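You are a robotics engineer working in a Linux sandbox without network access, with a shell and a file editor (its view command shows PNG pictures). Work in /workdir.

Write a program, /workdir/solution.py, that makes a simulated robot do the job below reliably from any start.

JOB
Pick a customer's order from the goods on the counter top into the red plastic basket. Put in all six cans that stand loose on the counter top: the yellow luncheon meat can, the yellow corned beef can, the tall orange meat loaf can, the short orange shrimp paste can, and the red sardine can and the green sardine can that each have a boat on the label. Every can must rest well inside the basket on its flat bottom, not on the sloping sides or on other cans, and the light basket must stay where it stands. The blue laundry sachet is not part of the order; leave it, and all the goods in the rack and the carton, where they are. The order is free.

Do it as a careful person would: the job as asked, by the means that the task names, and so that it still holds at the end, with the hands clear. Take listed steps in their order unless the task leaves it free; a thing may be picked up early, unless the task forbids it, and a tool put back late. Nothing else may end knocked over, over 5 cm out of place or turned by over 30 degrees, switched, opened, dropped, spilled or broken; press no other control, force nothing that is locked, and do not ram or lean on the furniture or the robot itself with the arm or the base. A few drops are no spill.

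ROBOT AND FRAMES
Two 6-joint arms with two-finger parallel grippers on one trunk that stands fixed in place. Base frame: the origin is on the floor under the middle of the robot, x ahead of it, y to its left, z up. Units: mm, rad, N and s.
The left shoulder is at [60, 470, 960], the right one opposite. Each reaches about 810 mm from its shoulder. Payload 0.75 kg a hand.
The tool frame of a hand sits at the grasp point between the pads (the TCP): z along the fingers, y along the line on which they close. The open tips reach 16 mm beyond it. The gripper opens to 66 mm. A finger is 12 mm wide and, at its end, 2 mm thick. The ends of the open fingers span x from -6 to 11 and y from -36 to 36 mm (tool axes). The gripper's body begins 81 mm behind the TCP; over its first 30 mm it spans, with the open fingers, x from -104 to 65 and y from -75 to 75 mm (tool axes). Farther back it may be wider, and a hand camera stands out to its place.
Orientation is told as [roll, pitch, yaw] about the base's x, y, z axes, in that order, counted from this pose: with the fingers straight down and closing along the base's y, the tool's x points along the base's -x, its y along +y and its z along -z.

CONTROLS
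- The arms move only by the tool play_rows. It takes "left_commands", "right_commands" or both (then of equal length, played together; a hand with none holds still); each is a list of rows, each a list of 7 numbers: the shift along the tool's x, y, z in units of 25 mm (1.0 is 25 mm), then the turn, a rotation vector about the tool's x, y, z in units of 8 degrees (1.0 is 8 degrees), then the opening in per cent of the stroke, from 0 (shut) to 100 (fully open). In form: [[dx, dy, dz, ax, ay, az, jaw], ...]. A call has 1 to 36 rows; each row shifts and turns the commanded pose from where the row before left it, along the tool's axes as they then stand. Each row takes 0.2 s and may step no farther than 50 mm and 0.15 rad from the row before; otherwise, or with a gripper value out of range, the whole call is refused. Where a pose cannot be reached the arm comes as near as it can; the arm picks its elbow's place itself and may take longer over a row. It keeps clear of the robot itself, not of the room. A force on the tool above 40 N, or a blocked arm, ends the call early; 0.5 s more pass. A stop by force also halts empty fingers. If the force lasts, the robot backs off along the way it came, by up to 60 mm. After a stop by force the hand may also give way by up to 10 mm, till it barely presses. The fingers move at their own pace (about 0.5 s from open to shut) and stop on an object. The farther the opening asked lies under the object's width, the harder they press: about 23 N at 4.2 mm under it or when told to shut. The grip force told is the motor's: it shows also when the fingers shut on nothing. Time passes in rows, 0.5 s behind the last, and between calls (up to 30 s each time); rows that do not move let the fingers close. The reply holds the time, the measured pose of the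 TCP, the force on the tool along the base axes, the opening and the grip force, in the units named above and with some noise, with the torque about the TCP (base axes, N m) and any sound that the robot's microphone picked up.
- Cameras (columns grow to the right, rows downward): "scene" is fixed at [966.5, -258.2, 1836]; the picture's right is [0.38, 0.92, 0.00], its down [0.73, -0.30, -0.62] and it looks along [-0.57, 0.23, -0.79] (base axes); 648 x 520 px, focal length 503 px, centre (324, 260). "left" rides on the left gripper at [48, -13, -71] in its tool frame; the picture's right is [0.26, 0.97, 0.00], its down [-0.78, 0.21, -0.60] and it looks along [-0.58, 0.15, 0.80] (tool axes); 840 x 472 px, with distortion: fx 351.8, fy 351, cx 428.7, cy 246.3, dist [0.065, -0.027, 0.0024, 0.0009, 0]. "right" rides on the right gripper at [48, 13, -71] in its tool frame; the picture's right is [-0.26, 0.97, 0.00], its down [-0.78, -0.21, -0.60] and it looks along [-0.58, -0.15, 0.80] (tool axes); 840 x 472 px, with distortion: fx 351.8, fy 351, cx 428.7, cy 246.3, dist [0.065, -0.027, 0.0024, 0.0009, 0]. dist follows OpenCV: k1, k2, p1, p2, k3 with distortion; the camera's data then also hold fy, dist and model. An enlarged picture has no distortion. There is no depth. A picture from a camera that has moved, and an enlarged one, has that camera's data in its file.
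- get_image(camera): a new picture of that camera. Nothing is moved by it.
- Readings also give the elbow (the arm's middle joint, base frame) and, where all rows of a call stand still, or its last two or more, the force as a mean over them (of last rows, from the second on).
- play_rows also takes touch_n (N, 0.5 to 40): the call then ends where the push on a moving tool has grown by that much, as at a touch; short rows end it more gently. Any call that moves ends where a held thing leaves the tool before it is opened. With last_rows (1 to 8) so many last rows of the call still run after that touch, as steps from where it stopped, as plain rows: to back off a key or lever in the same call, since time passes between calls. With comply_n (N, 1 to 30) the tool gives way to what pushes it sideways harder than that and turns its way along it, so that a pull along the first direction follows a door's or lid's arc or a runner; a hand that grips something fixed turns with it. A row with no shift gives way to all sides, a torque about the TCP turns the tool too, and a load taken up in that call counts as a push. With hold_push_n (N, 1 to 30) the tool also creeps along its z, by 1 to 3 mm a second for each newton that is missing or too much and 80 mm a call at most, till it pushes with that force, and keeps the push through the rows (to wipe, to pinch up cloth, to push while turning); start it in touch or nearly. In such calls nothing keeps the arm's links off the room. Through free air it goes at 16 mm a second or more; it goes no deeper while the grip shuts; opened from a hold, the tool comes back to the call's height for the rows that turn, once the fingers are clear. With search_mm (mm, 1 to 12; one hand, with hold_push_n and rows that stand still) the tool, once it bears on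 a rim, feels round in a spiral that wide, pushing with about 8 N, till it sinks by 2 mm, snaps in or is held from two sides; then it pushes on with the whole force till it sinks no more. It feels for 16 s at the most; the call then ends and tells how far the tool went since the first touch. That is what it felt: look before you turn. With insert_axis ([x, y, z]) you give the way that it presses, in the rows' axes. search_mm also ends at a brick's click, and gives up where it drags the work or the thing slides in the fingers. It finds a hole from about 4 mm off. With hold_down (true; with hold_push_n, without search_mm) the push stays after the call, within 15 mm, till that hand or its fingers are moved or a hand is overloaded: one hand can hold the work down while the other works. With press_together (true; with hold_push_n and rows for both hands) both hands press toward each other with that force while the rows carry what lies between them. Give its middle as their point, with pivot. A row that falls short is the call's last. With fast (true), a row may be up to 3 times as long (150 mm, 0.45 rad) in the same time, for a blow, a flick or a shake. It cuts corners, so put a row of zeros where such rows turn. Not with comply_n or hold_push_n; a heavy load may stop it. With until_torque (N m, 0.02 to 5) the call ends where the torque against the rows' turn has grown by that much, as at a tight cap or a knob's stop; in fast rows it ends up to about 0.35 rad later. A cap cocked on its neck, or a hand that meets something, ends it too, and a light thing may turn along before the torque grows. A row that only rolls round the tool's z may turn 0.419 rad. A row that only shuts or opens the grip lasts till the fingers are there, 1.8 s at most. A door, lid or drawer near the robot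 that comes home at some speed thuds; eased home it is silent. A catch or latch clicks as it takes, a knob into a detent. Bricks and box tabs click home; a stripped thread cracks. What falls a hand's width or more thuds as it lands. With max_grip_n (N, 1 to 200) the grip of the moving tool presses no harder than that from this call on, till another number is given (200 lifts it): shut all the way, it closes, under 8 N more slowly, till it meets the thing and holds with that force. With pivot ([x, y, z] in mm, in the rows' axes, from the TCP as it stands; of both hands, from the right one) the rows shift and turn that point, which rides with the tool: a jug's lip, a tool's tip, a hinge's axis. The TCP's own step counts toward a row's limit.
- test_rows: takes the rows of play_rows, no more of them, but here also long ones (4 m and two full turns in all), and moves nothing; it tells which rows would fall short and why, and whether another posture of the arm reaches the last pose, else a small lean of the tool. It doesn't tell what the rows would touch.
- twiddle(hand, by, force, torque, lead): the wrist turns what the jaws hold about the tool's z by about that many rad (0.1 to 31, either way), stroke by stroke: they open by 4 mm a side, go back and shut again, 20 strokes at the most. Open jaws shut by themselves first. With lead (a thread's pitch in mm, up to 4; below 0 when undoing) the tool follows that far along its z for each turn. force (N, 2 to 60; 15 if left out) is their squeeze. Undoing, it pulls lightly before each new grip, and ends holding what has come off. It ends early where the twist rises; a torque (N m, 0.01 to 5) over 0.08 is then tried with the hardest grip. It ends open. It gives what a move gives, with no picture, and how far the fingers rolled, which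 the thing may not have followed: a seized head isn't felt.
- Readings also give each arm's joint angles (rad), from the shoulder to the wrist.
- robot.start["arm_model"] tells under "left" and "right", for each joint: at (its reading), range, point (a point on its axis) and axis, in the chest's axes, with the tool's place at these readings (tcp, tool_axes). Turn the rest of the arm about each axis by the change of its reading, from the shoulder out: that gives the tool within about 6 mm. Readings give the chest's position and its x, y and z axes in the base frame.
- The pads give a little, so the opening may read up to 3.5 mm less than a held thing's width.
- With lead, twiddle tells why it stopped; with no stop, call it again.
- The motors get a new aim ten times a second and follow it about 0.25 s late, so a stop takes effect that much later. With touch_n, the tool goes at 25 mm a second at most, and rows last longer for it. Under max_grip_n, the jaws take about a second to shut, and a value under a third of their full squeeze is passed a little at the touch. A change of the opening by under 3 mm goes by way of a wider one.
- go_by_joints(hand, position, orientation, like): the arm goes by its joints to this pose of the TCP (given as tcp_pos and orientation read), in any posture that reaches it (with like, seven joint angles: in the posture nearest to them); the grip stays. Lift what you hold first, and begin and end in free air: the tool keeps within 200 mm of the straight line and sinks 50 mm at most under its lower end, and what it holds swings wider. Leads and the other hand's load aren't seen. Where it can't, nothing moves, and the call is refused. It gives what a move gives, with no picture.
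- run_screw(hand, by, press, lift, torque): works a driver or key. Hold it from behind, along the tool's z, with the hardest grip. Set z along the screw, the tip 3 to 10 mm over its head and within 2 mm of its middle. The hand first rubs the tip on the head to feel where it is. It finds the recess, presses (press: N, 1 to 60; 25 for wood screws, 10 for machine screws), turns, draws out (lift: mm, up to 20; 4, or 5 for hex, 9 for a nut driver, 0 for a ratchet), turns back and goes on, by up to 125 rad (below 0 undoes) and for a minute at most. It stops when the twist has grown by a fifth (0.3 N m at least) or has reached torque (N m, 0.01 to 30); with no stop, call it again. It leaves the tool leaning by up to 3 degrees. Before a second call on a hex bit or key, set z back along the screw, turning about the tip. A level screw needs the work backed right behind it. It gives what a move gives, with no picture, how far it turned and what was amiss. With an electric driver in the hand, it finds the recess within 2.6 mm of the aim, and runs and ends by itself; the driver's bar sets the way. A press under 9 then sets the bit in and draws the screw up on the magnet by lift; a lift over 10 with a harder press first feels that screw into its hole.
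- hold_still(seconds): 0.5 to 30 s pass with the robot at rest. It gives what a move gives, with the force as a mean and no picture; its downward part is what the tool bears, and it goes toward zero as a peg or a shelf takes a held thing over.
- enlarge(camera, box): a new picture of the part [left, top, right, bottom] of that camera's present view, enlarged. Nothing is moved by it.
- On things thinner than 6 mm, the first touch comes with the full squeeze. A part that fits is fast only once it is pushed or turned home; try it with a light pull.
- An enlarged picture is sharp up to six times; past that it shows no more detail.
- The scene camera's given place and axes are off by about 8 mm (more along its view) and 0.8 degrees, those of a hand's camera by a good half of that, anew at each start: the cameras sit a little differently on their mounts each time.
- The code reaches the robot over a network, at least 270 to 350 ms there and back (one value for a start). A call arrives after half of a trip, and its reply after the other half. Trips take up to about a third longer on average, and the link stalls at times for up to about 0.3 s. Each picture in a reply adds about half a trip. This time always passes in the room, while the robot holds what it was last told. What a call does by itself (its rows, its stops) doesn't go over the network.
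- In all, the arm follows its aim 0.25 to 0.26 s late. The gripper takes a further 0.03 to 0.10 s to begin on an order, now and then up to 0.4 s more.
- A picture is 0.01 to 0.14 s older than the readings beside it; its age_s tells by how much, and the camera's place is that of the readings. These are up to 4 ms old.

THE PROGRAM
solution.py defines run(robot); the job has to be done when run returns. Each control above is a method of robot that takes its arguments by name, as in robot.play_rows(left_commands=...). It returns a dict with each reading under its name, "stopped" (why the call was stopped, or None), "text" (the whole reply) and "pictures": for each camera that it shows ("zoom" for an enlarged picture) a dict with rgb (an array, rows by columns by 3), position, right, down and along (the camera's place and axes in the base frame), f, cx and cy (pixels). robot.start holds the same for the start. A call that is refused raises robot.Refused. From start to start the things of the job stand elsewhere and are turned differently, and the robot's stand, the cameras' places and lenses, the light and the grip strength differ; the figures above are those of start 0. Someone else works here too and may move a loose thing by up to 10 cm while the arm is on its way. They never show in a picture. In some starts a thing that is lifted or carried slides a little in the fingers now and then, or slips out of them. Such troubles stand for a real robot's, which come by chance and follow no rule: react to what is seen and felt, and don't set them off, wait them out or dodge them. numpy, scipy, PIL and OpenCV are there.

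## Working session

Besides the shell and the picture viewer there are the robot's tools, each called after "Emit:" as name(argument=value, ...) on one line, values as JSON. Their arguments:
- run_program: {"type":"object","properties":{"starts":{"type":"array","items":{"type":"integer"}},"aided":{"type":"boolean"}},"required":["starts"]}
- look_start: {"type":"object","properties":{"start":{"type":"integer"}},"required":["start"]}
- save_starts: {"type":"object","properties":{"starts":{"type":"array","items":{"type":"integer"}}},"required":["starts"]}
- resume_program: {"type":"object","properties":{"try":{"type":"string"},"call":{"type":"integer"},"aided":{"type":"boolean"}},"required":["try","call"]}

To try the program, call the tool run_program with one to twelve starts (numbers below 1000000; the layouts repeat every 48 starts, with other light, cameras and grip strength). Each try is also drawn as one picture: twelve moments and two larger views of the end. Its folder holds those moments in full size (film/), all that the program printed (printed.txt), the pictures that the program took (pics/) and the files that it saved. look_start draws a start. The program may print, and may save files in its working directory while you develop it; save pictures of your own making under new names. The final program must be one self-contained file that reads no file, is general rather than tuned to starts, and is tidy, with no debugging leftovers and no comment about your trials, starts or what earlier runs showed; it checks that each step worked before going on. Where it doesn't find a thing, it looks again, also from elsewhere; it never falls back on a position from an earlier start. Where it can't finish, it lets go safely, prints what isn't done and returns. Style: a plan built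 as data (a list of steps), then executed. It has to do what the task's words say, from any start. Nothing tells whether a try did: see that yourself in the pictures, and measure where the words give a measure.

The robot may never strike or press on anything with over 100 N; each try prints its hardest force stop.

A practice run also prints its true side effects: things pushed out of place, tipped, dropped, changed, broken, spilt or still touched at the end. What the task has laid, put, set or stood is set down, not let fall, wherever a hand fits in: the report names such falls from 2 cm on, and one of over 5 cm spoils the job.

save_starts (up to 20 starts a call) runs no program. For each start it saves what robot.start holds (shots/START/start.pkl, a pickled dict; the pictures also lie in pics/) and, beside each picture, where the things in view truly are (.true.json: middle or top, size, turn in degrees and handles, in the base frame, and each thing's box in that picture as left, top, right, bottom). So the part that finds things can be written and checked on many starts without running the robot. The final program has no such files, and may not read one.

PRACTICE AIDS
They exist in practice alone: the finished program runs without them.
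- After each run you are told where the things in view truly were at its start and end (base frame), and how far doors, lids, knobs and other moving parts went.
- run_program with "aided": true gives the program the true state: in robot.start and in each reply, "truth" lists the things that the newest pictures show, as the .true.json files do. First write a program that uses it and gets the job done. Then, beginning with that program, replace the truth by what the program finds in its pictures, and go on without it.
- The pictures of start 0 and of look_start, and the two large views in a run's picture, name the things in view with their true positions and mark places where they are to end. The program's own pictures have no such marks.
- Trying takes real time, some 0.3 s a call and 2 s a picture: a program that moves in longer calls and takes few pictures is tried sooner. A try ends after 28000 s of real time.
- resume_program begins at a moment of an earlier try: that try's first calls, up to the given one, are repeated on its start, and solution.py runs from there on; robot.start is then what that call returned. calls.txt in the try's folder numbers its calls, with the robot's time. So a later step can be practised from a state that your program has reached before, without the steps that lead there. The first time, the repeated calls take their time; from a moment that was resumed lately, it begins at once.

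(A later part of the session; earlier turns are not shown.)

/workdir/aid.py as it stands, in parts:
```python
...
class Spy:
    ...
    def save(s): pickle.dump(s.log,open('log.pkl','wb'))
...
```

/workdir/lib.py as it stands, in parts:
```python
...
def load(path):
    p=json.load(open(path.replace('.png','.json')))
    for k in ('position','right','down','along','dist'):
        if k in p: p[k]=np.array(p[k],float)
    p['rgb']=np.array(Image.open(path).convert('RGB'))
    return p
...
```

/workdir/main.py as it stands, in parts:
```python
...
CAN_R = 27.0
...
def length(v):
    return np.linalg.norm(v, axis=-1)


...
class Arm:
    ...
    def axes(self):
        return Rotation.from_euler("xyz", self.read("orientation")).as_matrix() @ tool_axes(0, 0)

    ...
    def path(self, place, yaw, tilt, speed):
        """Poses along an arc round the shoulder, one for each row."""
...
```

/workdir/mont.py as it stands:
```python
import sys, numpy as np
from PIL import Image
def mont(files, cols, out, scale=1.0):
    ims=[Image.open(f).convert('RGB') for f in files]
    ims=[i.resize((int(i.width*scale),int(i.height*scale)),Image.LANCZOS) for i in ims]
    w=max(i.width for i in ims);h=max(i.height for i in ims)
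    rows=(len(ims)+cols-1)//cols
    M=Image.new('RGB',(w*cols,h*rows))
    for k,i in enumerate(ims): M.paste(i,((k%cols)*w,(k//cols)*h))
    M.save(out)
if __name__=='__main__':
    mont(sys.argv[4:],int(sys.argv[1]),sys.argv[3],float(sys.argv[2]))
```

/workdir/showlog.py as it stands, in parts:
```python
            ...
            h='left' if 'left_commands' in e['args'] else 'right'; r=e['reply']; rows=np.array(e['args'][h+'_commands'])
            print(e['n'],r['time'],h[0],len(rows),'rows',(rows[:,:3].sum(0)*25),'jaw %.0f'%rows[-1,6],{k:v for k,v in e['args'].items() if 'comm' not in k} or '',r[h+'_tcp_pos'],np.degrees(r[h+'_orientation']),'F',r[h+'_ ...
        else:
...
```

View /workdir/v/m.png

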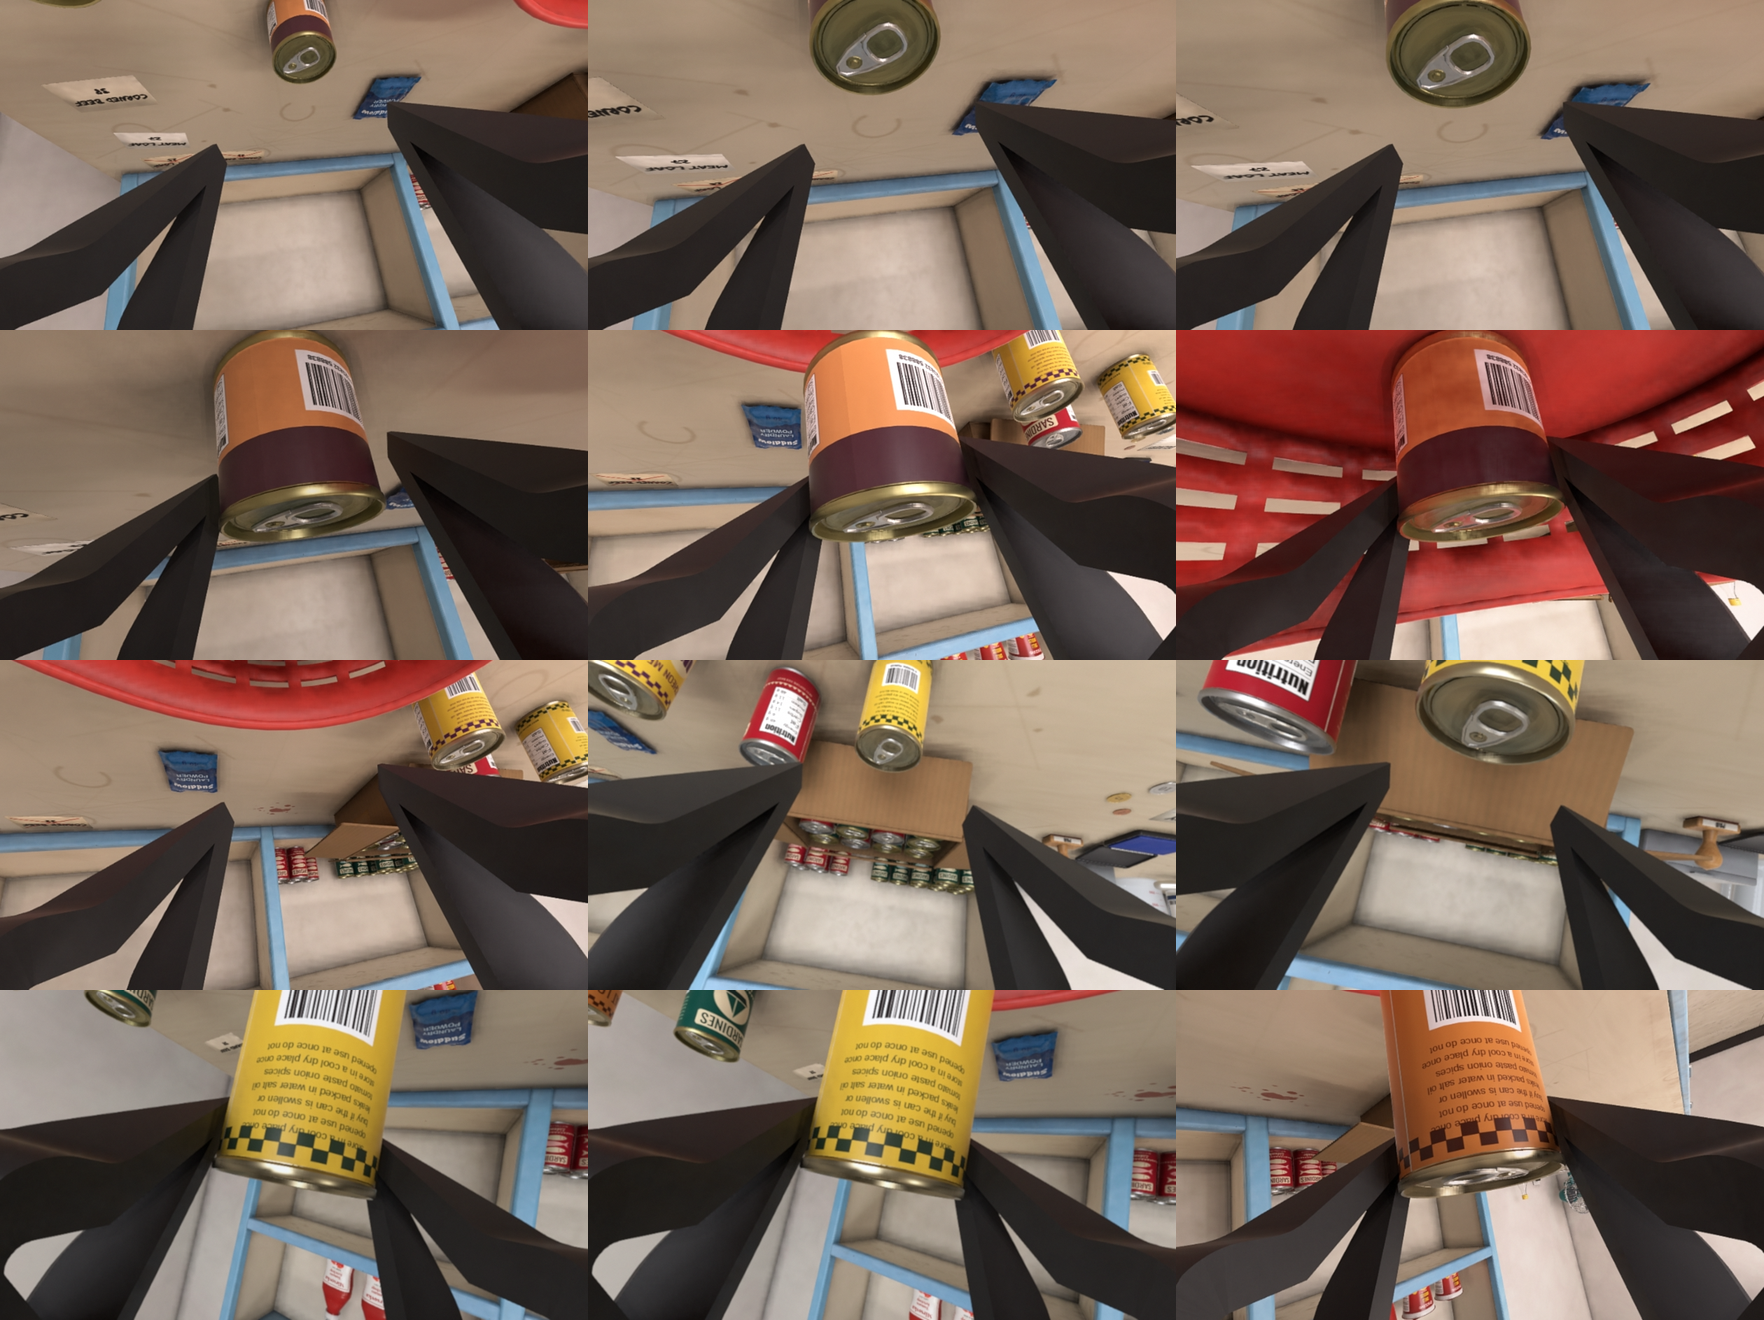

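```bash
cd /workdir; cat t2.py lib.py; python3 - <<'E'
import pickle,json
L=pickle.load(open('runs/008_start2/log.pkl','rb'))
e=L[6]; print(e['pics']); print(e['things']['shrimp paste can']); print(e['things']['basket'])
j=json.load(open('shots/2/pics/000_right.true.json')); print({k:v for k,v in j.items() if k!='things'}, j['things'][:1])
E
```

```text
from lib import *
from scipy.optimize import least_squares
def truecam(s):
    p=load(f'shots/{s}/pics/000_scene.png'); R=camR(p); T=[t for t in truth(s) if t['name'].endswith('can') and 'fish' not in t['name']]
    def res(q):
        Rq=R@Rot.from_rotvec(q[:3]).as_matrix().T; out=[]
        for t in T:
            P=np.vstack([ell(t['centre'],27,27,0,z,40) for z in t['foot_top_z']])
            uv=project(p,P,Rq,p['position']+q[3:6]); b=t['box']
            out+=list((uv.min(0)+uv.max(0))/2-[(b[0]+b[2])/2,(b[1]+b[3])/2])
        return np.r_[out,q[:3]/0.014*0.5,q[3:6]/8*0.5]
    r=least_squares(res,np.zeros(6)); q=r.x
    return R@Rot.from_rotvec(q[:3]).as_matrix().T,p['position']+q[3:6],q,r.fun
if __name__=='__main__':
    for s in range(0,36):
        R,t,q,f=truecam(s); print(s,np.degrees(q[:3]).round(2),q[3:].round(1),np.abs(f[:-6]).max().round(2))
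    out=[]
    for s,f in ((5,'runs/004_start5/pics/001_zoom.png'),(0,'runs/003_start0/pics/012_zoom.png')):
        R,t,q,_=truecam(s); p=load(f); b=[x for x in truth(s) if x['name']=='plastic basket'][0]
        k=1.5; im=cv2.resize(p['rgb'],None,fx=k,fy=k,interpolation=cv2.INTER_CUBIC); im=(255*(im/255.)**0.7).astype(np.uint8)
        y=np.radians(b['yaw'])
        draw(im,project(p,ell(b['centre'],137,102,y,1003),R,t),(0,255,0),k)
        draw(im,project(p,ell(b['centre'],115,80,y,923),R,t),(0,255,255),k)
        out.append(im)
    Image.fromarray(np.hstack(out)).save('v/a.png')
import numpy as np, json, cv2, pickle, glob
from PIL import Image
from scipy.spatial.transform import Rotation as Rot
R0=np.diag([-1.,1,-1])
def load(path):
    p=json.load(open(path.replace('.png','.json')))
    for k in ('position','right','down','along','dist'):
        if k in p: p[k]=np.array(p[k],float)
    p['rgb']=np.array(Image.open(path).convert('RGB'))
    return p
def camR(p):
    M=np.array([p['right'],p['down'],p['along']]); u,s,v=np.linalg.svd(M); return u@v
def project(p,X,R=None,t=None):
    R=camR(p) if R is None else R; t=p['position'] if t is None else t
    c=(np.asarray(X,float)-t)@R.T
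    x=c[...,0]/c[...,2]; y=c[...,1]/c[...,2]
    if 'dist' in p:
        k1,k2,p1,p2,k3=p['dist']; r2=x*x+y*y; g=1+k1*r2+k2*r2*r2+k3*r2**3
        x,y=x*g+2*p1*x*y+p2*(r2+2*x*x), y*g+p1*(r2+2*y*y)+2*p2*x*y
    return np.stack([p['f']*x+p['cx'],p.get('fy',p['f'])*y+p['cy']],-1)
def ell(c,a,b,yaw,z,n=90):
    t=np.linspace(0,2*np.pi,n,endpoint=False); x=a*np.cos(t); y=b*np.sin(t)
    return np.stack([c[0]+x*np.cos(yaw)-y*np.sin(yaw),c[1]+x*np.sin(yaw)+y*np.cos(yaw),np.full(n,z)],-1)
def draw(img,uv,col,s=1,closed=True):
    cv2.polylines(img,[np.round(((uv+0.5)*s-0.5)*16).astype(np.int32)],closed,col,1,cv2.LINE_AA,4)
def truth(s,cam='scene'): return json.load(open(f'/workdir/shots/{s}/pics/000_{cam}.true.json'))['things']
{'right': {'position': array([ 495.5, -213.2, 1056.9]), 'right': array([-0.1359,  0.9817,  0.1332]), 'down': array([ 0.3586, -0.0766,  0.9304]), 'along': array([ 0.9236,  0.1742, -0.3416]), 'f': 351.8, 'cx': 428.7, 'cy': 246.3, 'fy': 351.0, 'dist': array([ 0.065 , -0.027 ,  0.0024,  0.0009,  0.    ]), 'model': 'radial', 'age_s': 0.041}}
{'name': 'shrimp paste can', 'centre': [577.0, -196.0, 947.0], 'size': [54.0, 54.0, 54.0], 'yaw': 118.0, 'tilt': 0, 'foot_top_z': [920.0, 974.0]}
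{'name': 'plastic basket', 'centre': [417.0, -14.0, 963.0], 'size': [274.0, 204.0, 86.0], 'yaw': -89.0, 'tilt': 0, 'foot_top_z': [920.0, 1006.0]}
{'time_s': 0.0} [{'name': 'shrimp paste can', 'centre': [577.0, -196.0, 947.0], 'size': [54.0, 54.0, 54.0], 'yaw': 118.0, 'tilt': 0, 'foot_top_z': [920.0, 974.0]}]
```

```bash
cd /workdir; python3 - <<'E'
import json,glob
for s in (0,2,3,7,9,10):
  for c in('left','right'):
    j=json.load(open(f'shots/{s}/pics/000_{c}.true.json')); print(s,c,[(t['name'][:10],t.get('box')) for t in j['things'] if 'can' in t['name'] or 'basket' in t['name']])
E
ls runs/008_start2/pics | grep true | head -3; python3 mont.py 3 0.6 v/m.png shots/{0/pics/000_left,9/pics/000_right,10/pics/000_left,33/pics/000_left,12/pics/000_right,18/pics/000_left}.png
```

```text
0 left [('shrimp pas', None), ('plastic ba', [97, 111, 396, 327]), ('luncheon m', [436, 215, 489, 302]), ('boat-label', [-17, 49, 5, 97]), ('boat-label', [457, 311, 503, 388]), ('corned bee', [584, 218, 637, 254]), ('meat loaf ', None), ('red basket', [103, 141, 394, 300])]
0 right [('shrimp pas', None), ('plastic ba', None), ('luncheon m', None), ('boat-label', [720, 66, 879, 178]), ('boat-label', None), ('corned bee', None), ('meat loaf ', [601, 110, 741, 174]), ('red basket', None)]
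2 left [('shrimp pas', None), ('plastic ba', None), ('luncheon m', None), ('boat-label', None), ('boat-label', None), ('corned bee', [231, 248, 317, 345]), ('meat loaf ', None), ('fish-label', [295, 421, 340, 435])]
2 right [('shrimp pas', None), ('plastic ba', [855, 70, 878, 160]), ('luncheon m', None), ('boat-label', None), ('boat-label', None), ('corned bee', None), ('meat loaf ', [511, 130, 583, 238]), ('fish-label', None)]
3 left [('shrimp pas', None), ('plastic ba', None), ('luncheon m', [-17, 6, 89, 113]), ('boat-label', None), ('boat-label', None), ('corned bee', [267, 165, 316, 260]), ('meat loaf ', None), ('fish-label', [306, 373, 352, 392])]
3 right [('shrimp pas', None), ('plastic ba', None), ('luncheon m', None), ('boat-label', [867, 128, 878, 160]), ('boat-label', None), ('corned bee', None), ('meat loaf ', None), ('fish-label', None)]
7 left [('shrimp pas', None), ('plastic ba', None), ('luncheon m', [0, -5, 158, 12]), ('boat-label', None), ('boat-label', [38, 263, 141, 336]), ('corned bee', [296, 129, 382, 231]), ('meat loaf ', None), ('fish-label', [346, 380, 395, 404]), ('fish-label', [339, 389, 387, 432]), ('fish-label', [287, 373, 342, 427]), ('fish-label', [231, 367, 295, 422])]
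7 right [('shrimp pas', None), ('plastic ba', [786, 72, 878, 163]), ('luncheon m', None), ('boat-label', [550, 15, 694, 129]), ('boat-label', None), ('corned bee', None), ('meat loaf ', None), ('fish-label', None), ('fish-label', None), ('fish-label', None), ('fish-label', None)]
9 left [('shrimp pas', None), ('plastic ba', [-19, 54, 66, 326]), ('luncheon m', [61, 94, 202, 151]), ('boat-label', None), ('boat-label', [96, 253, 146, 285]), ('corned bee', [190, 99, 300, 151]), ('meat loaf ', None), ('red basket', [-19, 289, 45, 332])]
9 right [('shrimp pas', [383, 303, 428, 365]), ('plastic ba', [558, 199, 810, 402]), ('luncheon m', [835, 109, 878, 146]), ('boat-label', [290, 226, 361, 318]), ('boat-label', None), ('corned bee', None), ('meat loaf ', [178, 317, 219, 376]), ('red basket', [664, 303, 818, 407])]
10 left [('shrimp pas', None), ('plastic ba', [-19, 32, 377, 288]), ('luncheon m', [438, 116, 510, 215]), ('boat-label', None), ('boat-label', [413, 260, 462, 344]), ('corned bee', [471, 301, 524, 381]), ('meat loaf ', None), ('red basket', [98, 228, 375, 294])]
10 right [('shrimp pas', None), ('plastic ba', None), ('luncheon m', None), ('boat-label', [770, 61, 878, 163]), ('boat-label', None), ('corned bee', None), ('meat loaf ', [752, 310, 776, 326]), ('red basket', None)]
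```

View /workdir/v/m.png

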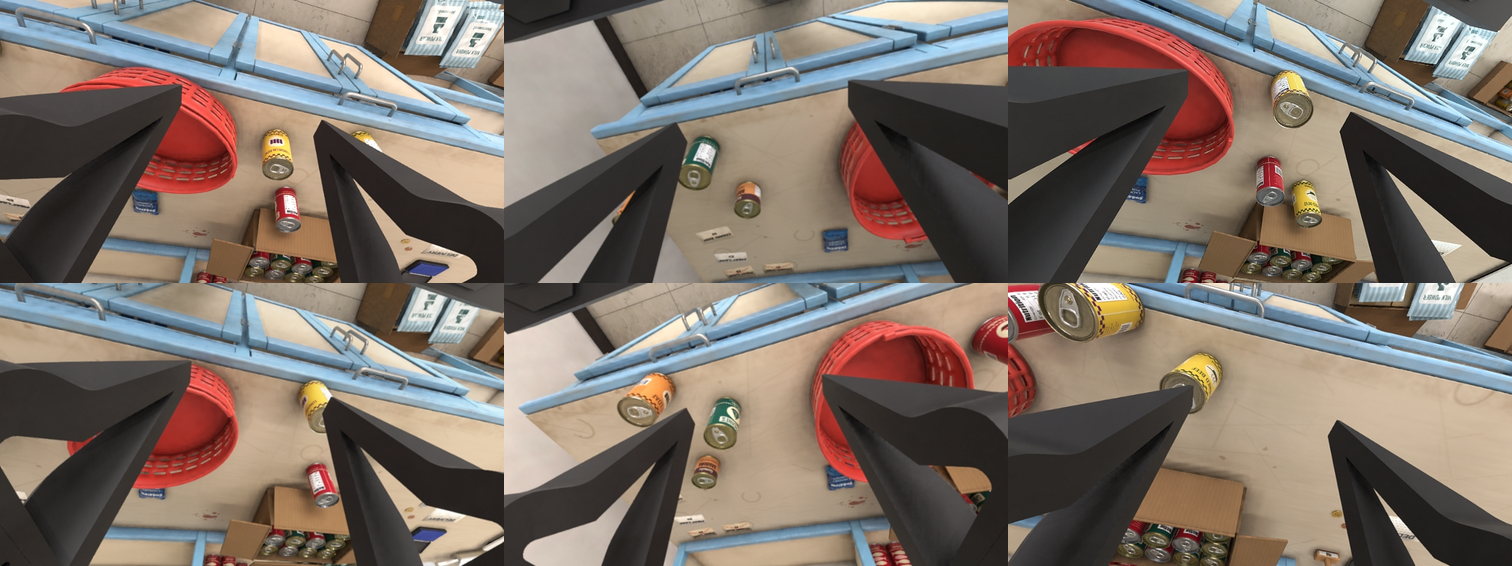

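```bash
cd /workdir; python3 - <<'E'
from lib import *
def g(im): return (255*(im/255.)**0.55).astype(np.uint8)
a=load('runs/008_start2/pics/009_right.png'); b=load('runs/008_start2/pics/014_right.png'); c=load('runs/008_start2/pics/036_left.png')
def crop(p,x,y,w,h,k): return cv2.resize(g(p['rgb'])[y:y+h,x:x+w],None,fx=k,fy=k,interpolation=cv2.INTER_CUBIC)
top=np.hstack([crop(a,220,170,150,130,3),crop(a,510,110,150,130,3),crop(c,220,110,150,130,3),crop(c,490,180,150,130,3)])
bot=np.hstack([crop(b,280,150,300,195,3)[:520],crop(load('runs/008_start2/pics/040_left.png'),310,0,300,195,3)[:520]])
Image.fromarray(np.vstack([top,bot])).save('v/a.png')
E
```

```text
(no output)
```

View /workdir/v/a.png

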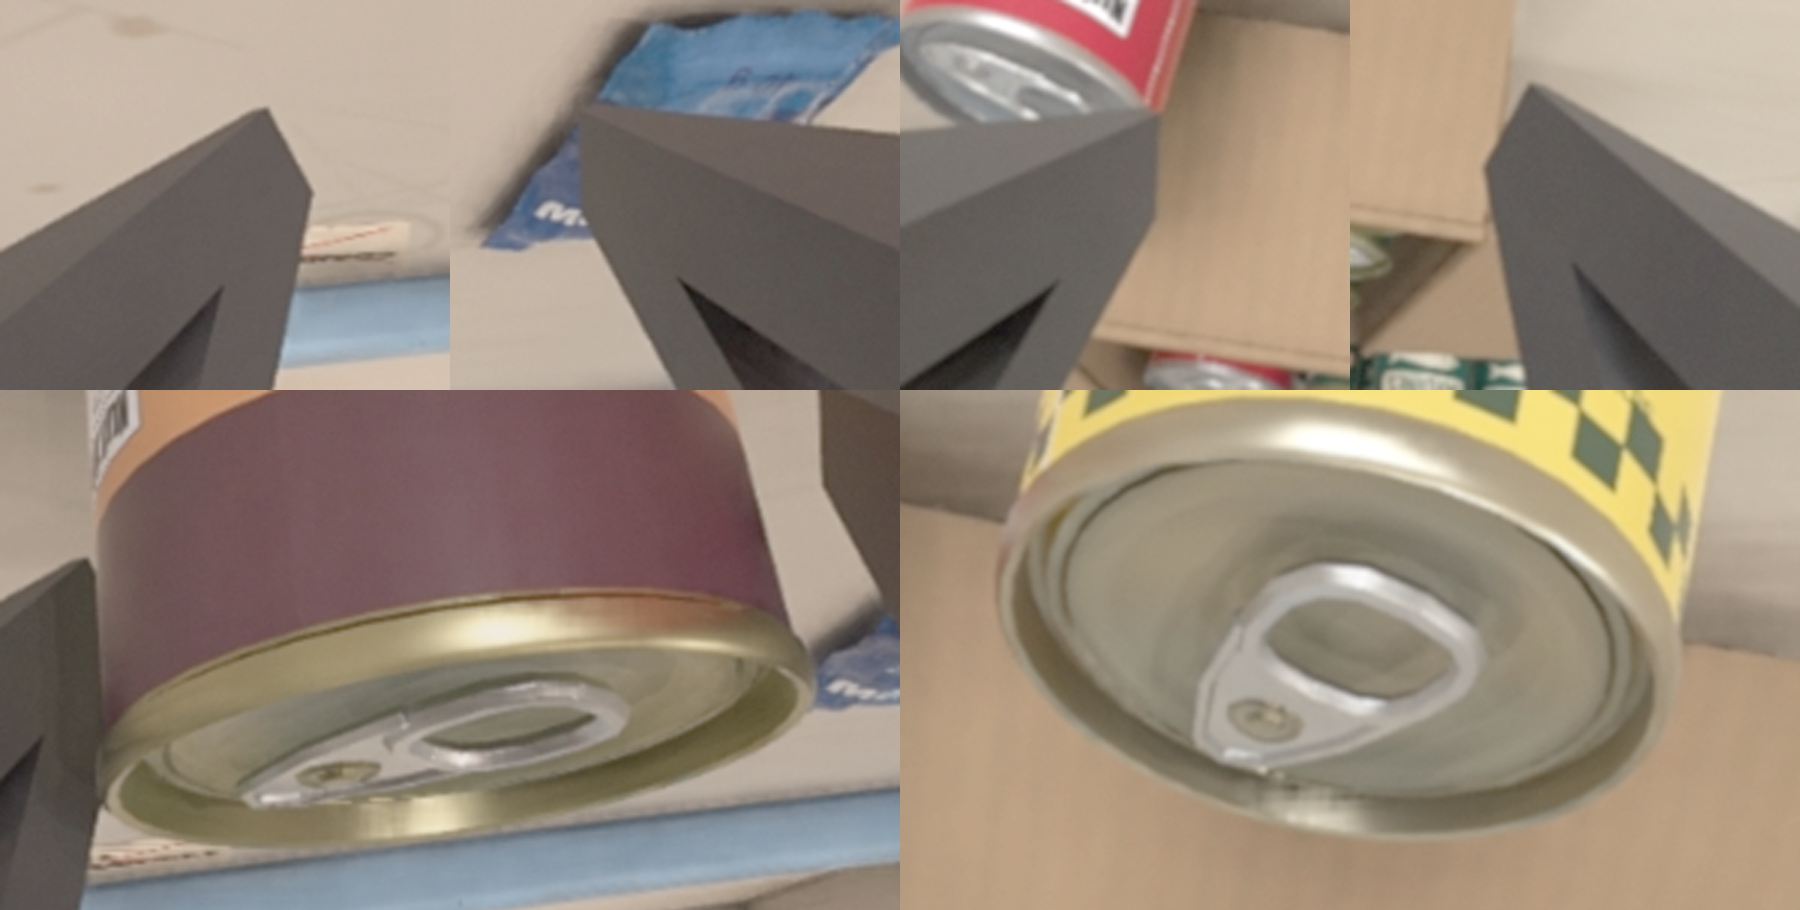

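```bash
cd /workdir; cat > src/p3a_view.py <<'E'
# ---------------------------------------------------------------- pictures

BLURS = np.array([0.6, 1.2, 2.4, 4.8, 9.6])

# Hue and its tolerance in degrees, least and greatest saturation, least brightness.
COLOURS = {"yellow": (50, 9, 0.52, 2, 0.22), "orange": (25, 9, 0.55, 2, 0.2), "red": (-3, 15, 0.52, 2, 0.1),
           "green": (150, 45, 0.3, 2, 0.04), "card": (28, 10, 0.4, 0.66, 0.1), "blue": (215, 20, 0.6, 2, 0.1)}


def step(x):
    return np.clip(x + 0.5, 0, 1)


class View:
    """A picture with its camera, and maps of its edges and colours."""

    def __init__(self, picture):
        self.position = np.array(picture["position"], float)
        self.axes = Rotation.from_matrix([picture[k] for k in ("right", "down", "along")]).as_matrix()
        f, cx, cy = (picture[k] for k in ("f", "cx", "cy"))
        self.lens = np.array([[f, 0, cx], [0, picture.get("fy", f), cy], [0, 0, 1]])
        rgb = np.asarray(picture["rgb"], np.float32) / 255
        if "dist" in picture:
            maps = cv2.initUndistortRectifyMap(self.lens, np.array(picture["dist"], float), None, self.lens,
                                               rgb.shape[1::-1], cv2.CV_32FC1)
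            rgb = cv2.remap(rgb, *maps, cv2.INTER_LINEAR, borderMode=cv2.BORDER_REPLICATE)
        self.rgb, self.maps = cv2.GaussianBlur(rgb, (0, 0), 0.7), {}
        lab = cv2.cvtColor(self.rgb, cv2.COLOR_RGB2Lab) * np.float32([1, 1.5, 1.5])
        doubled = ((cv2.Sobel(lab, -1, 1, 0) + 1j * cv2.Sobel(lab, -1, 0, 1)) ** 2).sum(-1)
        strength = np.sqrt(abs(doubled)) + 1e-6
        doubled /= strength * (cv2.GaussianBlur(strength, (0, 0), 3) * 2 + 14)
        self.maps["edge", 0] = np.dstack([doubled.real, doubled.imag]).astype(np.float32)
        hue, saturation, value = cv2.split(cv2.cvtColor(self.rgb, cv2.COLOR_RGB2HSV))
        for name, (middle, width, low, high, bright) in COLOURS.items():
            self.maps[name, 0] = (step((1 - abs((hue - middle + 180) % 360 - 180) / width) * 2)
                                  * step((saturation - low) / 0.12) * step((high - saturation) / 0.12)
                                  * step(value / bright - 1))
        self.maps["dark", 0] = step((0.25 - value) / 0.15)

    def pixels(self, points):
        """Picture places as complex numbers, column + row j."""
        seen = (points - self.position) @ (self.lens @ self.axes).T
        return (seen[..., 0] + 1j * seen[..., 1]) / np.maximum(seen[..., 2], 1e-3)

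    def sample(self, name, pixels, blur):
        if (name, blur) not in self.maps:
            self.maps[name, blur] = cv2.GaussianBlur(self.maps[name, 0], (0, 0), blur)
        flat = pixels.reshape(-1, pixels.shape[-1]).astype(np.complex64)
        values = cv2.remap(self.maps[name, blur], flat.real, flat.imag, cv2.INTER_LINEAR)
        return values.reshape(pixels.shape + values.shape[2:])

    def colour(self, name, points, blur):
        """The share of the points that show a colour."""
        return self.sample(name, self.pixels(points), blur).mean(-1)

    def edge(self, curve, blur):
        """How well a curve follows an edge: about 1 on a clear one, about 0 on bare or busy ground."""
        pixels = self.pixels(curve)
        edges = self.sample("edge", (pixels[..., 1:] + pixels[..., :-1]) / 2, blur)
        along = np.exp(2j * np.angle(np.diff(pixels)))
        return -(edges[..., 0] * along.real + edges[..., 1] * along.imag).mean(-1) * np.hypot(1, blur / 1.2)


def fit(score, guess, spread, pixels_per_mm, rng, rounds=14, count=400):
    """Climbs to the best score from about a guess; returns the figures found and their score.

    The pictures are blurred at first to match the doubt in the first figures, which are places.
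    """
    mean, spread = np.array(guess, float), np.array(spread, float)
    cover, best, best_score = np.diag(spread ** 2), mean, -np.inf
    for _ in range(rounds):
        doubt = pixels_per_mm * np.sqrt(np.diag(cover)[:2].mean())
        blur = BLURS[abs(np.log(BLURS / (0.3 * doubt))).argmin()]
        tries = np.vstack([best, rng.multivariate_normal(mean, cover, count)])
        order = np.argsort(0.01 * (((tries - guess) / spread) ** 2).sum(-1) - score(tries, blur))
        elite, best = tries[order[:count // 12]], tries[order[0]]
        mean, cover = elite.mean(0), 0.2 * cover + 0.8 * np.cov(elite.T)
    return best, float(score(best[None], BLURS[0])[0])


def line(a, b, count):
    share = np.linspace(0, 1, count)[:, None]
    return np.asarray(a)[..., None, :] * (1 - share) + np.asarray(b)[..., None, :] * share


class CanShape:
    """Curves on cans with these lid centres and axes, as a camera sees them."""

    def __init__(self, view, lid, axis):
        toward = view.position - lid
        toward = toward - (toward * axis).sum(-1, keepdims=True) * axis
        self.lid, self.axis, self.front = lid, np.broadcast_to(axis, lid.shape), toward / length(toward)[..., None]
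        self.side = np.cross(self.axis, self.front)
        self.half = np.arccos(np.minimum(CAN_R / length(toward), 0.95))[..., None]

    def points(self, angle, depth, radius=CAN_R - 0.4):
        angle, depth = np.broadcast_arrays(angle, depth)
        return (self.lid[..., None, :] - depth[..., None] * self.axis[..., None, :]
                + radius * (np.cos(angle)[..., None] * self.front[..., None, :]
                            + np.sin(angle)[..., None] * self.side[..., None, :]))

    def near_arc(self, depth):
        return self.points(self.half * np.linspace(-1, 1, 13), depth)

    def far_arc(self):
        return self.points(np.pi + (np.pi - self.half) * np.linspace(-1, 1, 19), 0.5)

    def flank(self, sign, height, radius=CAN_R - 0.8):
        return self.points(sign * self.half, np.linspace(4, height - 4, 11), radius)

    def label(self, height):
        across, down = np.mgrid[-0.85:0.85:7j, 0.15:0.9:5j].reshape(2, -1)
        return self.points(self.half * across, height * down)


def can_edges(view, shape, height, blur):
    return (1.3 * view.edge(shape.far_arc(), blur) + view.edge(shape.near_arc(3.5), blur)
            + 0.7 * view.edge(shape.near_arc(height - 0.5), blur)
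            + sum(view.edge(shape.flank(sign, height), blur) for sign in (-1, 1))) / 5
E
cat build.sh; sh build.sh; cat > vis.py <<'E'
import sys,glob,pickle,json,numpy as np,cv2
sys.path.insert(0,'/workdir')
import main as M, lib, dev
from PIL import Image
from scipy.spatial.transform import Rotation as Rot
np.set_printoptions(suppress=True,precision=1,linewidth=200)
rng=np.random.default_rng(0)
def canvas(v,k=1): return cv2.resize((255*np.clip(v.rgb,0,1)**0.75).astype(np.uint8),None,fx=k,fy=k,interpolation=cv2.INTER_CUBIC)
def draw(im,v,pts,col,k=1):
    p=v.pixels(np.asarray(pts,float)).ravel(); uv=np.clip(np.c_[p.real,p.imag],-5000,5000); lib.draw(im,uv,col,k,False)
def drawcan(im,v,lid,axis,h,col,k=1):
    s=M.CanShape(v,np.array(lid,float),np.array(axis,float))
    for c in(s.far_arc(),s.near_arc(3.5),s.near_arc(h-.5),s.flank(1,h),s.flank(-1,h)): draw(im,v,c,col,k)
def sheet(ims,cols,out='/workdir/v/a.png',scale=1):
    h=max(i.shape[0] for i in ims); w=max(i.shape[1] for i in ims); rows=-(-len(ims)//cols); S=np.zeros((h*rows,w*cols,3),np.uint8)
    for n,i in enumerate(ims): S[n//cols*h:n//cols*h+i.shape[0],n%cols*w:n%cols*w+i.shape[1]]=i
    Image.fromarray(cv2.resize(S,None,fx=scale,fy=scale,interpolation=cv2.INTER_AREA)).save(out)
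def shots(run):
    """log entries with their picture files"""
    L=pickle.load(open(f'/workdir/{run}/log.pkl','rb')); F=[f for f in sorted(glob.glob(f'/workdir/{run}/pics/*.png'),key=lambda f:int(f.split('/')[-1].split('_')[0])) if '/000_' not in f]
    E=[e for e in L if e['pics']]
    assert len(E)==len(F),(len(E),len(F))
    for e,f in zip(E,F): e['file']=f
    return E
def tool(r,h): return np.array(r[h+'_tcp_pos']),Rot.from_euler('xyz',r[h+'_orientation']).as_matrix()@np.diag([-1.,1,-1])
E
cat > /tmp/fing.py <<'E'
from vis import *
V=[]
for s in range(36):
    S=pickle.load(open(f'shots/{s}/start.pkl','rb'))
    for h in('left','right'):
        v=M.View(S['pictures'][h]); p,T=tool(S,h); v.position=(v.position-p)@T; v.axes=v.axes@T; v.w=S[h+'_grip_width']; v.h=h
        v.maps={k:m for k,m in v.maps.items() if k[0] in('edge','dark')}; V.append(v)
print(V[0].position,V[1].position,V[5].position)
def curves(g,w):
    out=[]
    for sg in(-1,1):
        a,b=np.array([g[0],sg*w/2,g[2]]),np.array([g[1],sg*w/2,g[2]]); c=b+[0,sg*g[3],0]
        out+=[M.line(a,b,7),M.line(a,a+[g[4],0,-40],15),M.line(c,c+[g[5],sg*g[6],-40],15)]
    return out
g=np.array([-6,6,16,2.5,-11,11,13.])
def sc(v,g,t,blur): return sum(v.edge(c-t[:,None,:],blur) for c in curves(g,v.w))/6
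for it in range(3):
    R=[M.fit(lambda t,b:sc(v,g,t,b),[0,0,0],[5,5,5],3.5,rng) for v in V]; T=np.array([r[0] for r in R]); S=np.array([r[1] for r in R])
    print(g,'score',np.percentile(S,[0,10,50]).round(2).tolist(),'mean',np.median(T[::2],0),np.median(T[1::2],0),'sd',T.std(0))
    m=np.median(T,0)*[1,0,1]
    f=lambda G,b: np.array([np.mean([sc(v,x,t[None],1.2)[0] for v,t in zip(V[::3],T[::3])]) for x in G])
    if it<2:
        g2=M.fit(lambda G,b:f(np.c_[G[:,:2],np.full(len(G),16),G[:,2:]],b),np.delete(g,2),[.7,.7,.7,2,2,2],1,rng,rounds=7,count=96)[0]; g=np.insert(g2,2,16)
ims=[]
for i in np.argsort(S)[[0,1,2,3,20,50]]:
    v=V[i]; im=canvas(v)
    for c in curves(g,v.w): draw(im,v,c-T[i],(0,255,0))
    ims.append(im[60:400,120:740])
sheet(ims,3)
E
cd /workdir; time PYTHONPATH=. python3 /tmp/fing.py
```

```text
cd /workdir; cat src/p*.py > main.pyTraceback (most recent call last):
  File "/tmp/fing.py", line 1, in <module>
    from vis import *
  File "/workdir/vis.py", line 1, in <module>
    import sys,glob,pickle,json,numpy as np,cv2
ModuleNotFoundError: No module named 'cv2'

real	0m0.336s
user	0m0.290s
sys	0m0.055s
```

View /workdir/v/a.png

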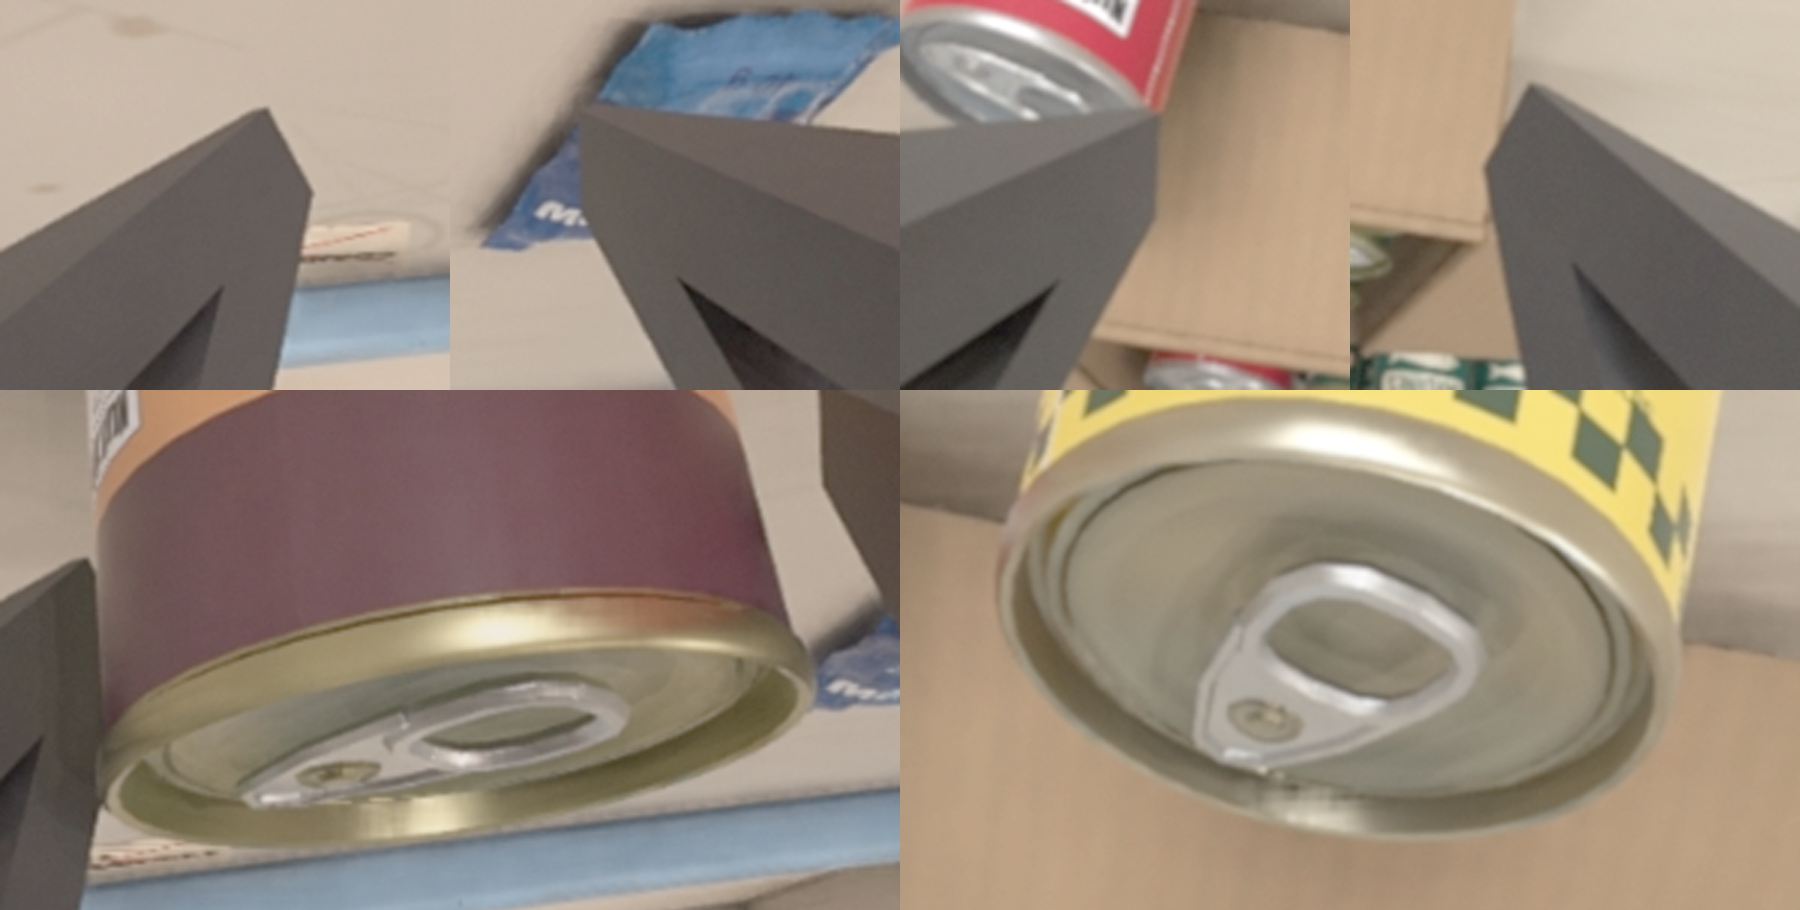

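```bash
cd /workdir; mkdir -p t; mv /tmp/fing.py t/; sed -i "1s/.*/import sys; sys.path.insert(0,'\/workdir')\nfrom vis import */; s/range(36)/range(24)/; s/\[0,1,2,3,20,50\]/[0,1,2,3,20,40]/" t/fing.py; time python3 t/fing.py
```

```text
[ 48.2 -12.6 -70.7] [ 47.3  12.8 -71.2] [ 48.7  12.8 -71.6]
[ -6.    6.   16.    2.5 -11.   11.   13. ] score [0.33, 0.41, 0.46] mean [-1.6  0.3 -3.5] [-1.3 -0.6  0.1] sd [4.4 3.  4.3]
[-4.3  6.3 16.   2.7 -7.4 10.  13.5] score [0.46, 0.62, 0.69] mean [-1.6  0.9 -2.7] [-1.6 -0.5  0.6] sd [4.3 2.7 4.9]
[-3.6  6.2 16.   3.  -8.1  9.4 14.1] score [0.36, 0.67, 0.81] mean [-1.7  0.9 -2.6] [-1.8 -0.5  1.5] sd [4.3 2.6 4.9]
real	0m35.163s
user	0m33.915s
sys	0m1.655s
```

View /workdir/v/a.png

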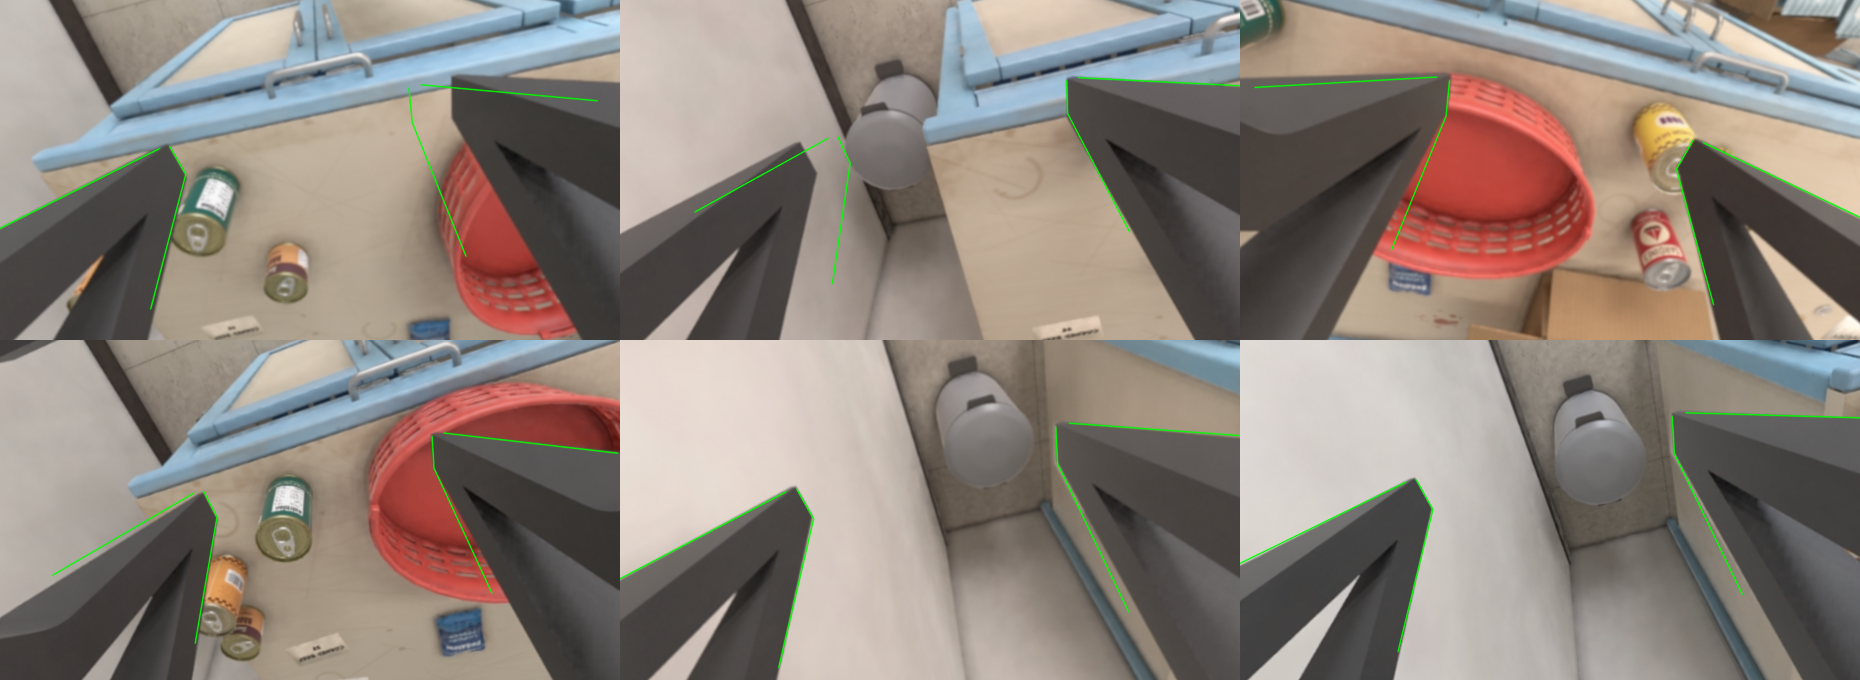

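```bash
cd /workdir; sed -i 's/self.maps\["dark", 0\] = step((0.25 - value) \/ 0.15)/self.maps["dark", 0] = step((0.3 - value) \/ 0.3)/' src/p3a_view.py; sh build.sh
cat > t/fing.py <<'E'
import sys; sys.path.insert(0,'/workdir')
from vis import *
from scipy.optimize import minimize
V=[]
for s in range(36):
    S=pickle.load(open(f'shots/{s}/start.pkl','rb'))
    for h in('left','right'):
        v=M.View(S['pictures'][h]); p,T=tool(S,h); v.position=(v.position-p)@T; v.axes=v.axes@T; v.w=66; v.h=h
        v.maps={k:m for k,m in v.maps.items() if k[0] in('edge','dark')}; v.rgb=v.rgb.astype(np.float16); V.append(v)
def curves(g,w):
    out=[]
    for sg in(-1,1):
        a,b=np.array([g[0],sg*w/2,16]),np.array([g[1],sg*w/2,16]); c=b+[0,sg*g[2],0]
        out+=[(M.line(a,b,7),np.array([0,0,-2.])),(M.line(a,a+[g[3],sg*g[6],-30],15),np.array([2.,0,0])),(M.line(c,c+[g[4],sg*g[5],-30],15),np.array([-1.4,-1.4*sg,0]))]
    return out
g=np.array([-5,6,2.5,-6,7,10.5,0.])
def sc(v,g,t,blur,region=1):
    return sum(v.edge(c-t[:,None,:],blur)+(region and v.colour('dark',c+n-t[:,None,:],blur)-v.colour('dark',c-n-t[:,None,:],blur)) for c,n in curves(g,v.w))/6
for it in range(4):
    R=[]
    for v in V:
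        R.append(M.fit(lambda t,b:sc(v,g,t,b),[0,0,0],[6,6,6],3.5,rng,rounds=12,count=300)); v.maps={k:m for k,m in v.maps.items() if k[1]==0}
    T=np.array([r[0] for r in R]); S=np.array([r[1] for r in R])
    print(g,'score',np.percentile(S,[0,3,10,50]).round(2).tolist(),'mean',np.mean(T[::2],0),np.mean(T[1::2],0),'sd',T.std(0),flush=True)
    if it<3:
        f=lambda x: -np.mean([sc(v,x[:7],t[None]+[0,0,x[7]],1.2,0)[0] for v,t in zip(V[::3],T[::3])])
        x=minimize(f,np.r_[g,0],method='Powell',options=dict(xtol=.05,ftol=1e-3,maxfev=300)).x; g=x[:7]
ims=[]
for i in np.argsort(S)[[0,1,2,3]]:
    v=V[i]; v.rgb=v.rgb.astype(np.float32); im=canvas(v)
    for c,n in curves(g,v.w): draw(im,v,c-T[i],(0,255,0))
    ims.append(im[80:340,160:700])
sheet(ims,2)
E
time python3 t/fing.py
```

```text
[-5.   6.   2.5 -6.   7.  10.5  0. ] score [0.84, 0.99, 1.14, 1.26] mean [-1.9  0.9 -1.2] [-2.6  0.5  1.3] sd [4.1 2.6 4.7]
[-4.5  5.6  2.7 -9.5  6.9 10.6  2.8] score [1.32, 1.37, 1.44, 1.62] mean [-1.8  0.9 -1.9] [-2.8  0.1  1.5] sd [4.3 2.5 5.2]
[ -4.    5.5   3.  -10.4   6.6  11.3   2.8] score [0.81, 1.38, 1.48, 1.66] mean [-1.8  0.9 -1.9] [-2.7  0.1  1.3] sd [4.3 2.6 5. ]
[ -4.    5.5   3.  -10.4   6.6  11.3   2.8] score [1.35, 1.39, 1.48, 1.66] mean [-1.8  0.9 -1.9] [-2.8  0.1  1.5] sd [4.3 2.6 5.2]
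real	1m14.260s
user	1m13.899s
sys	0m1.056s
```

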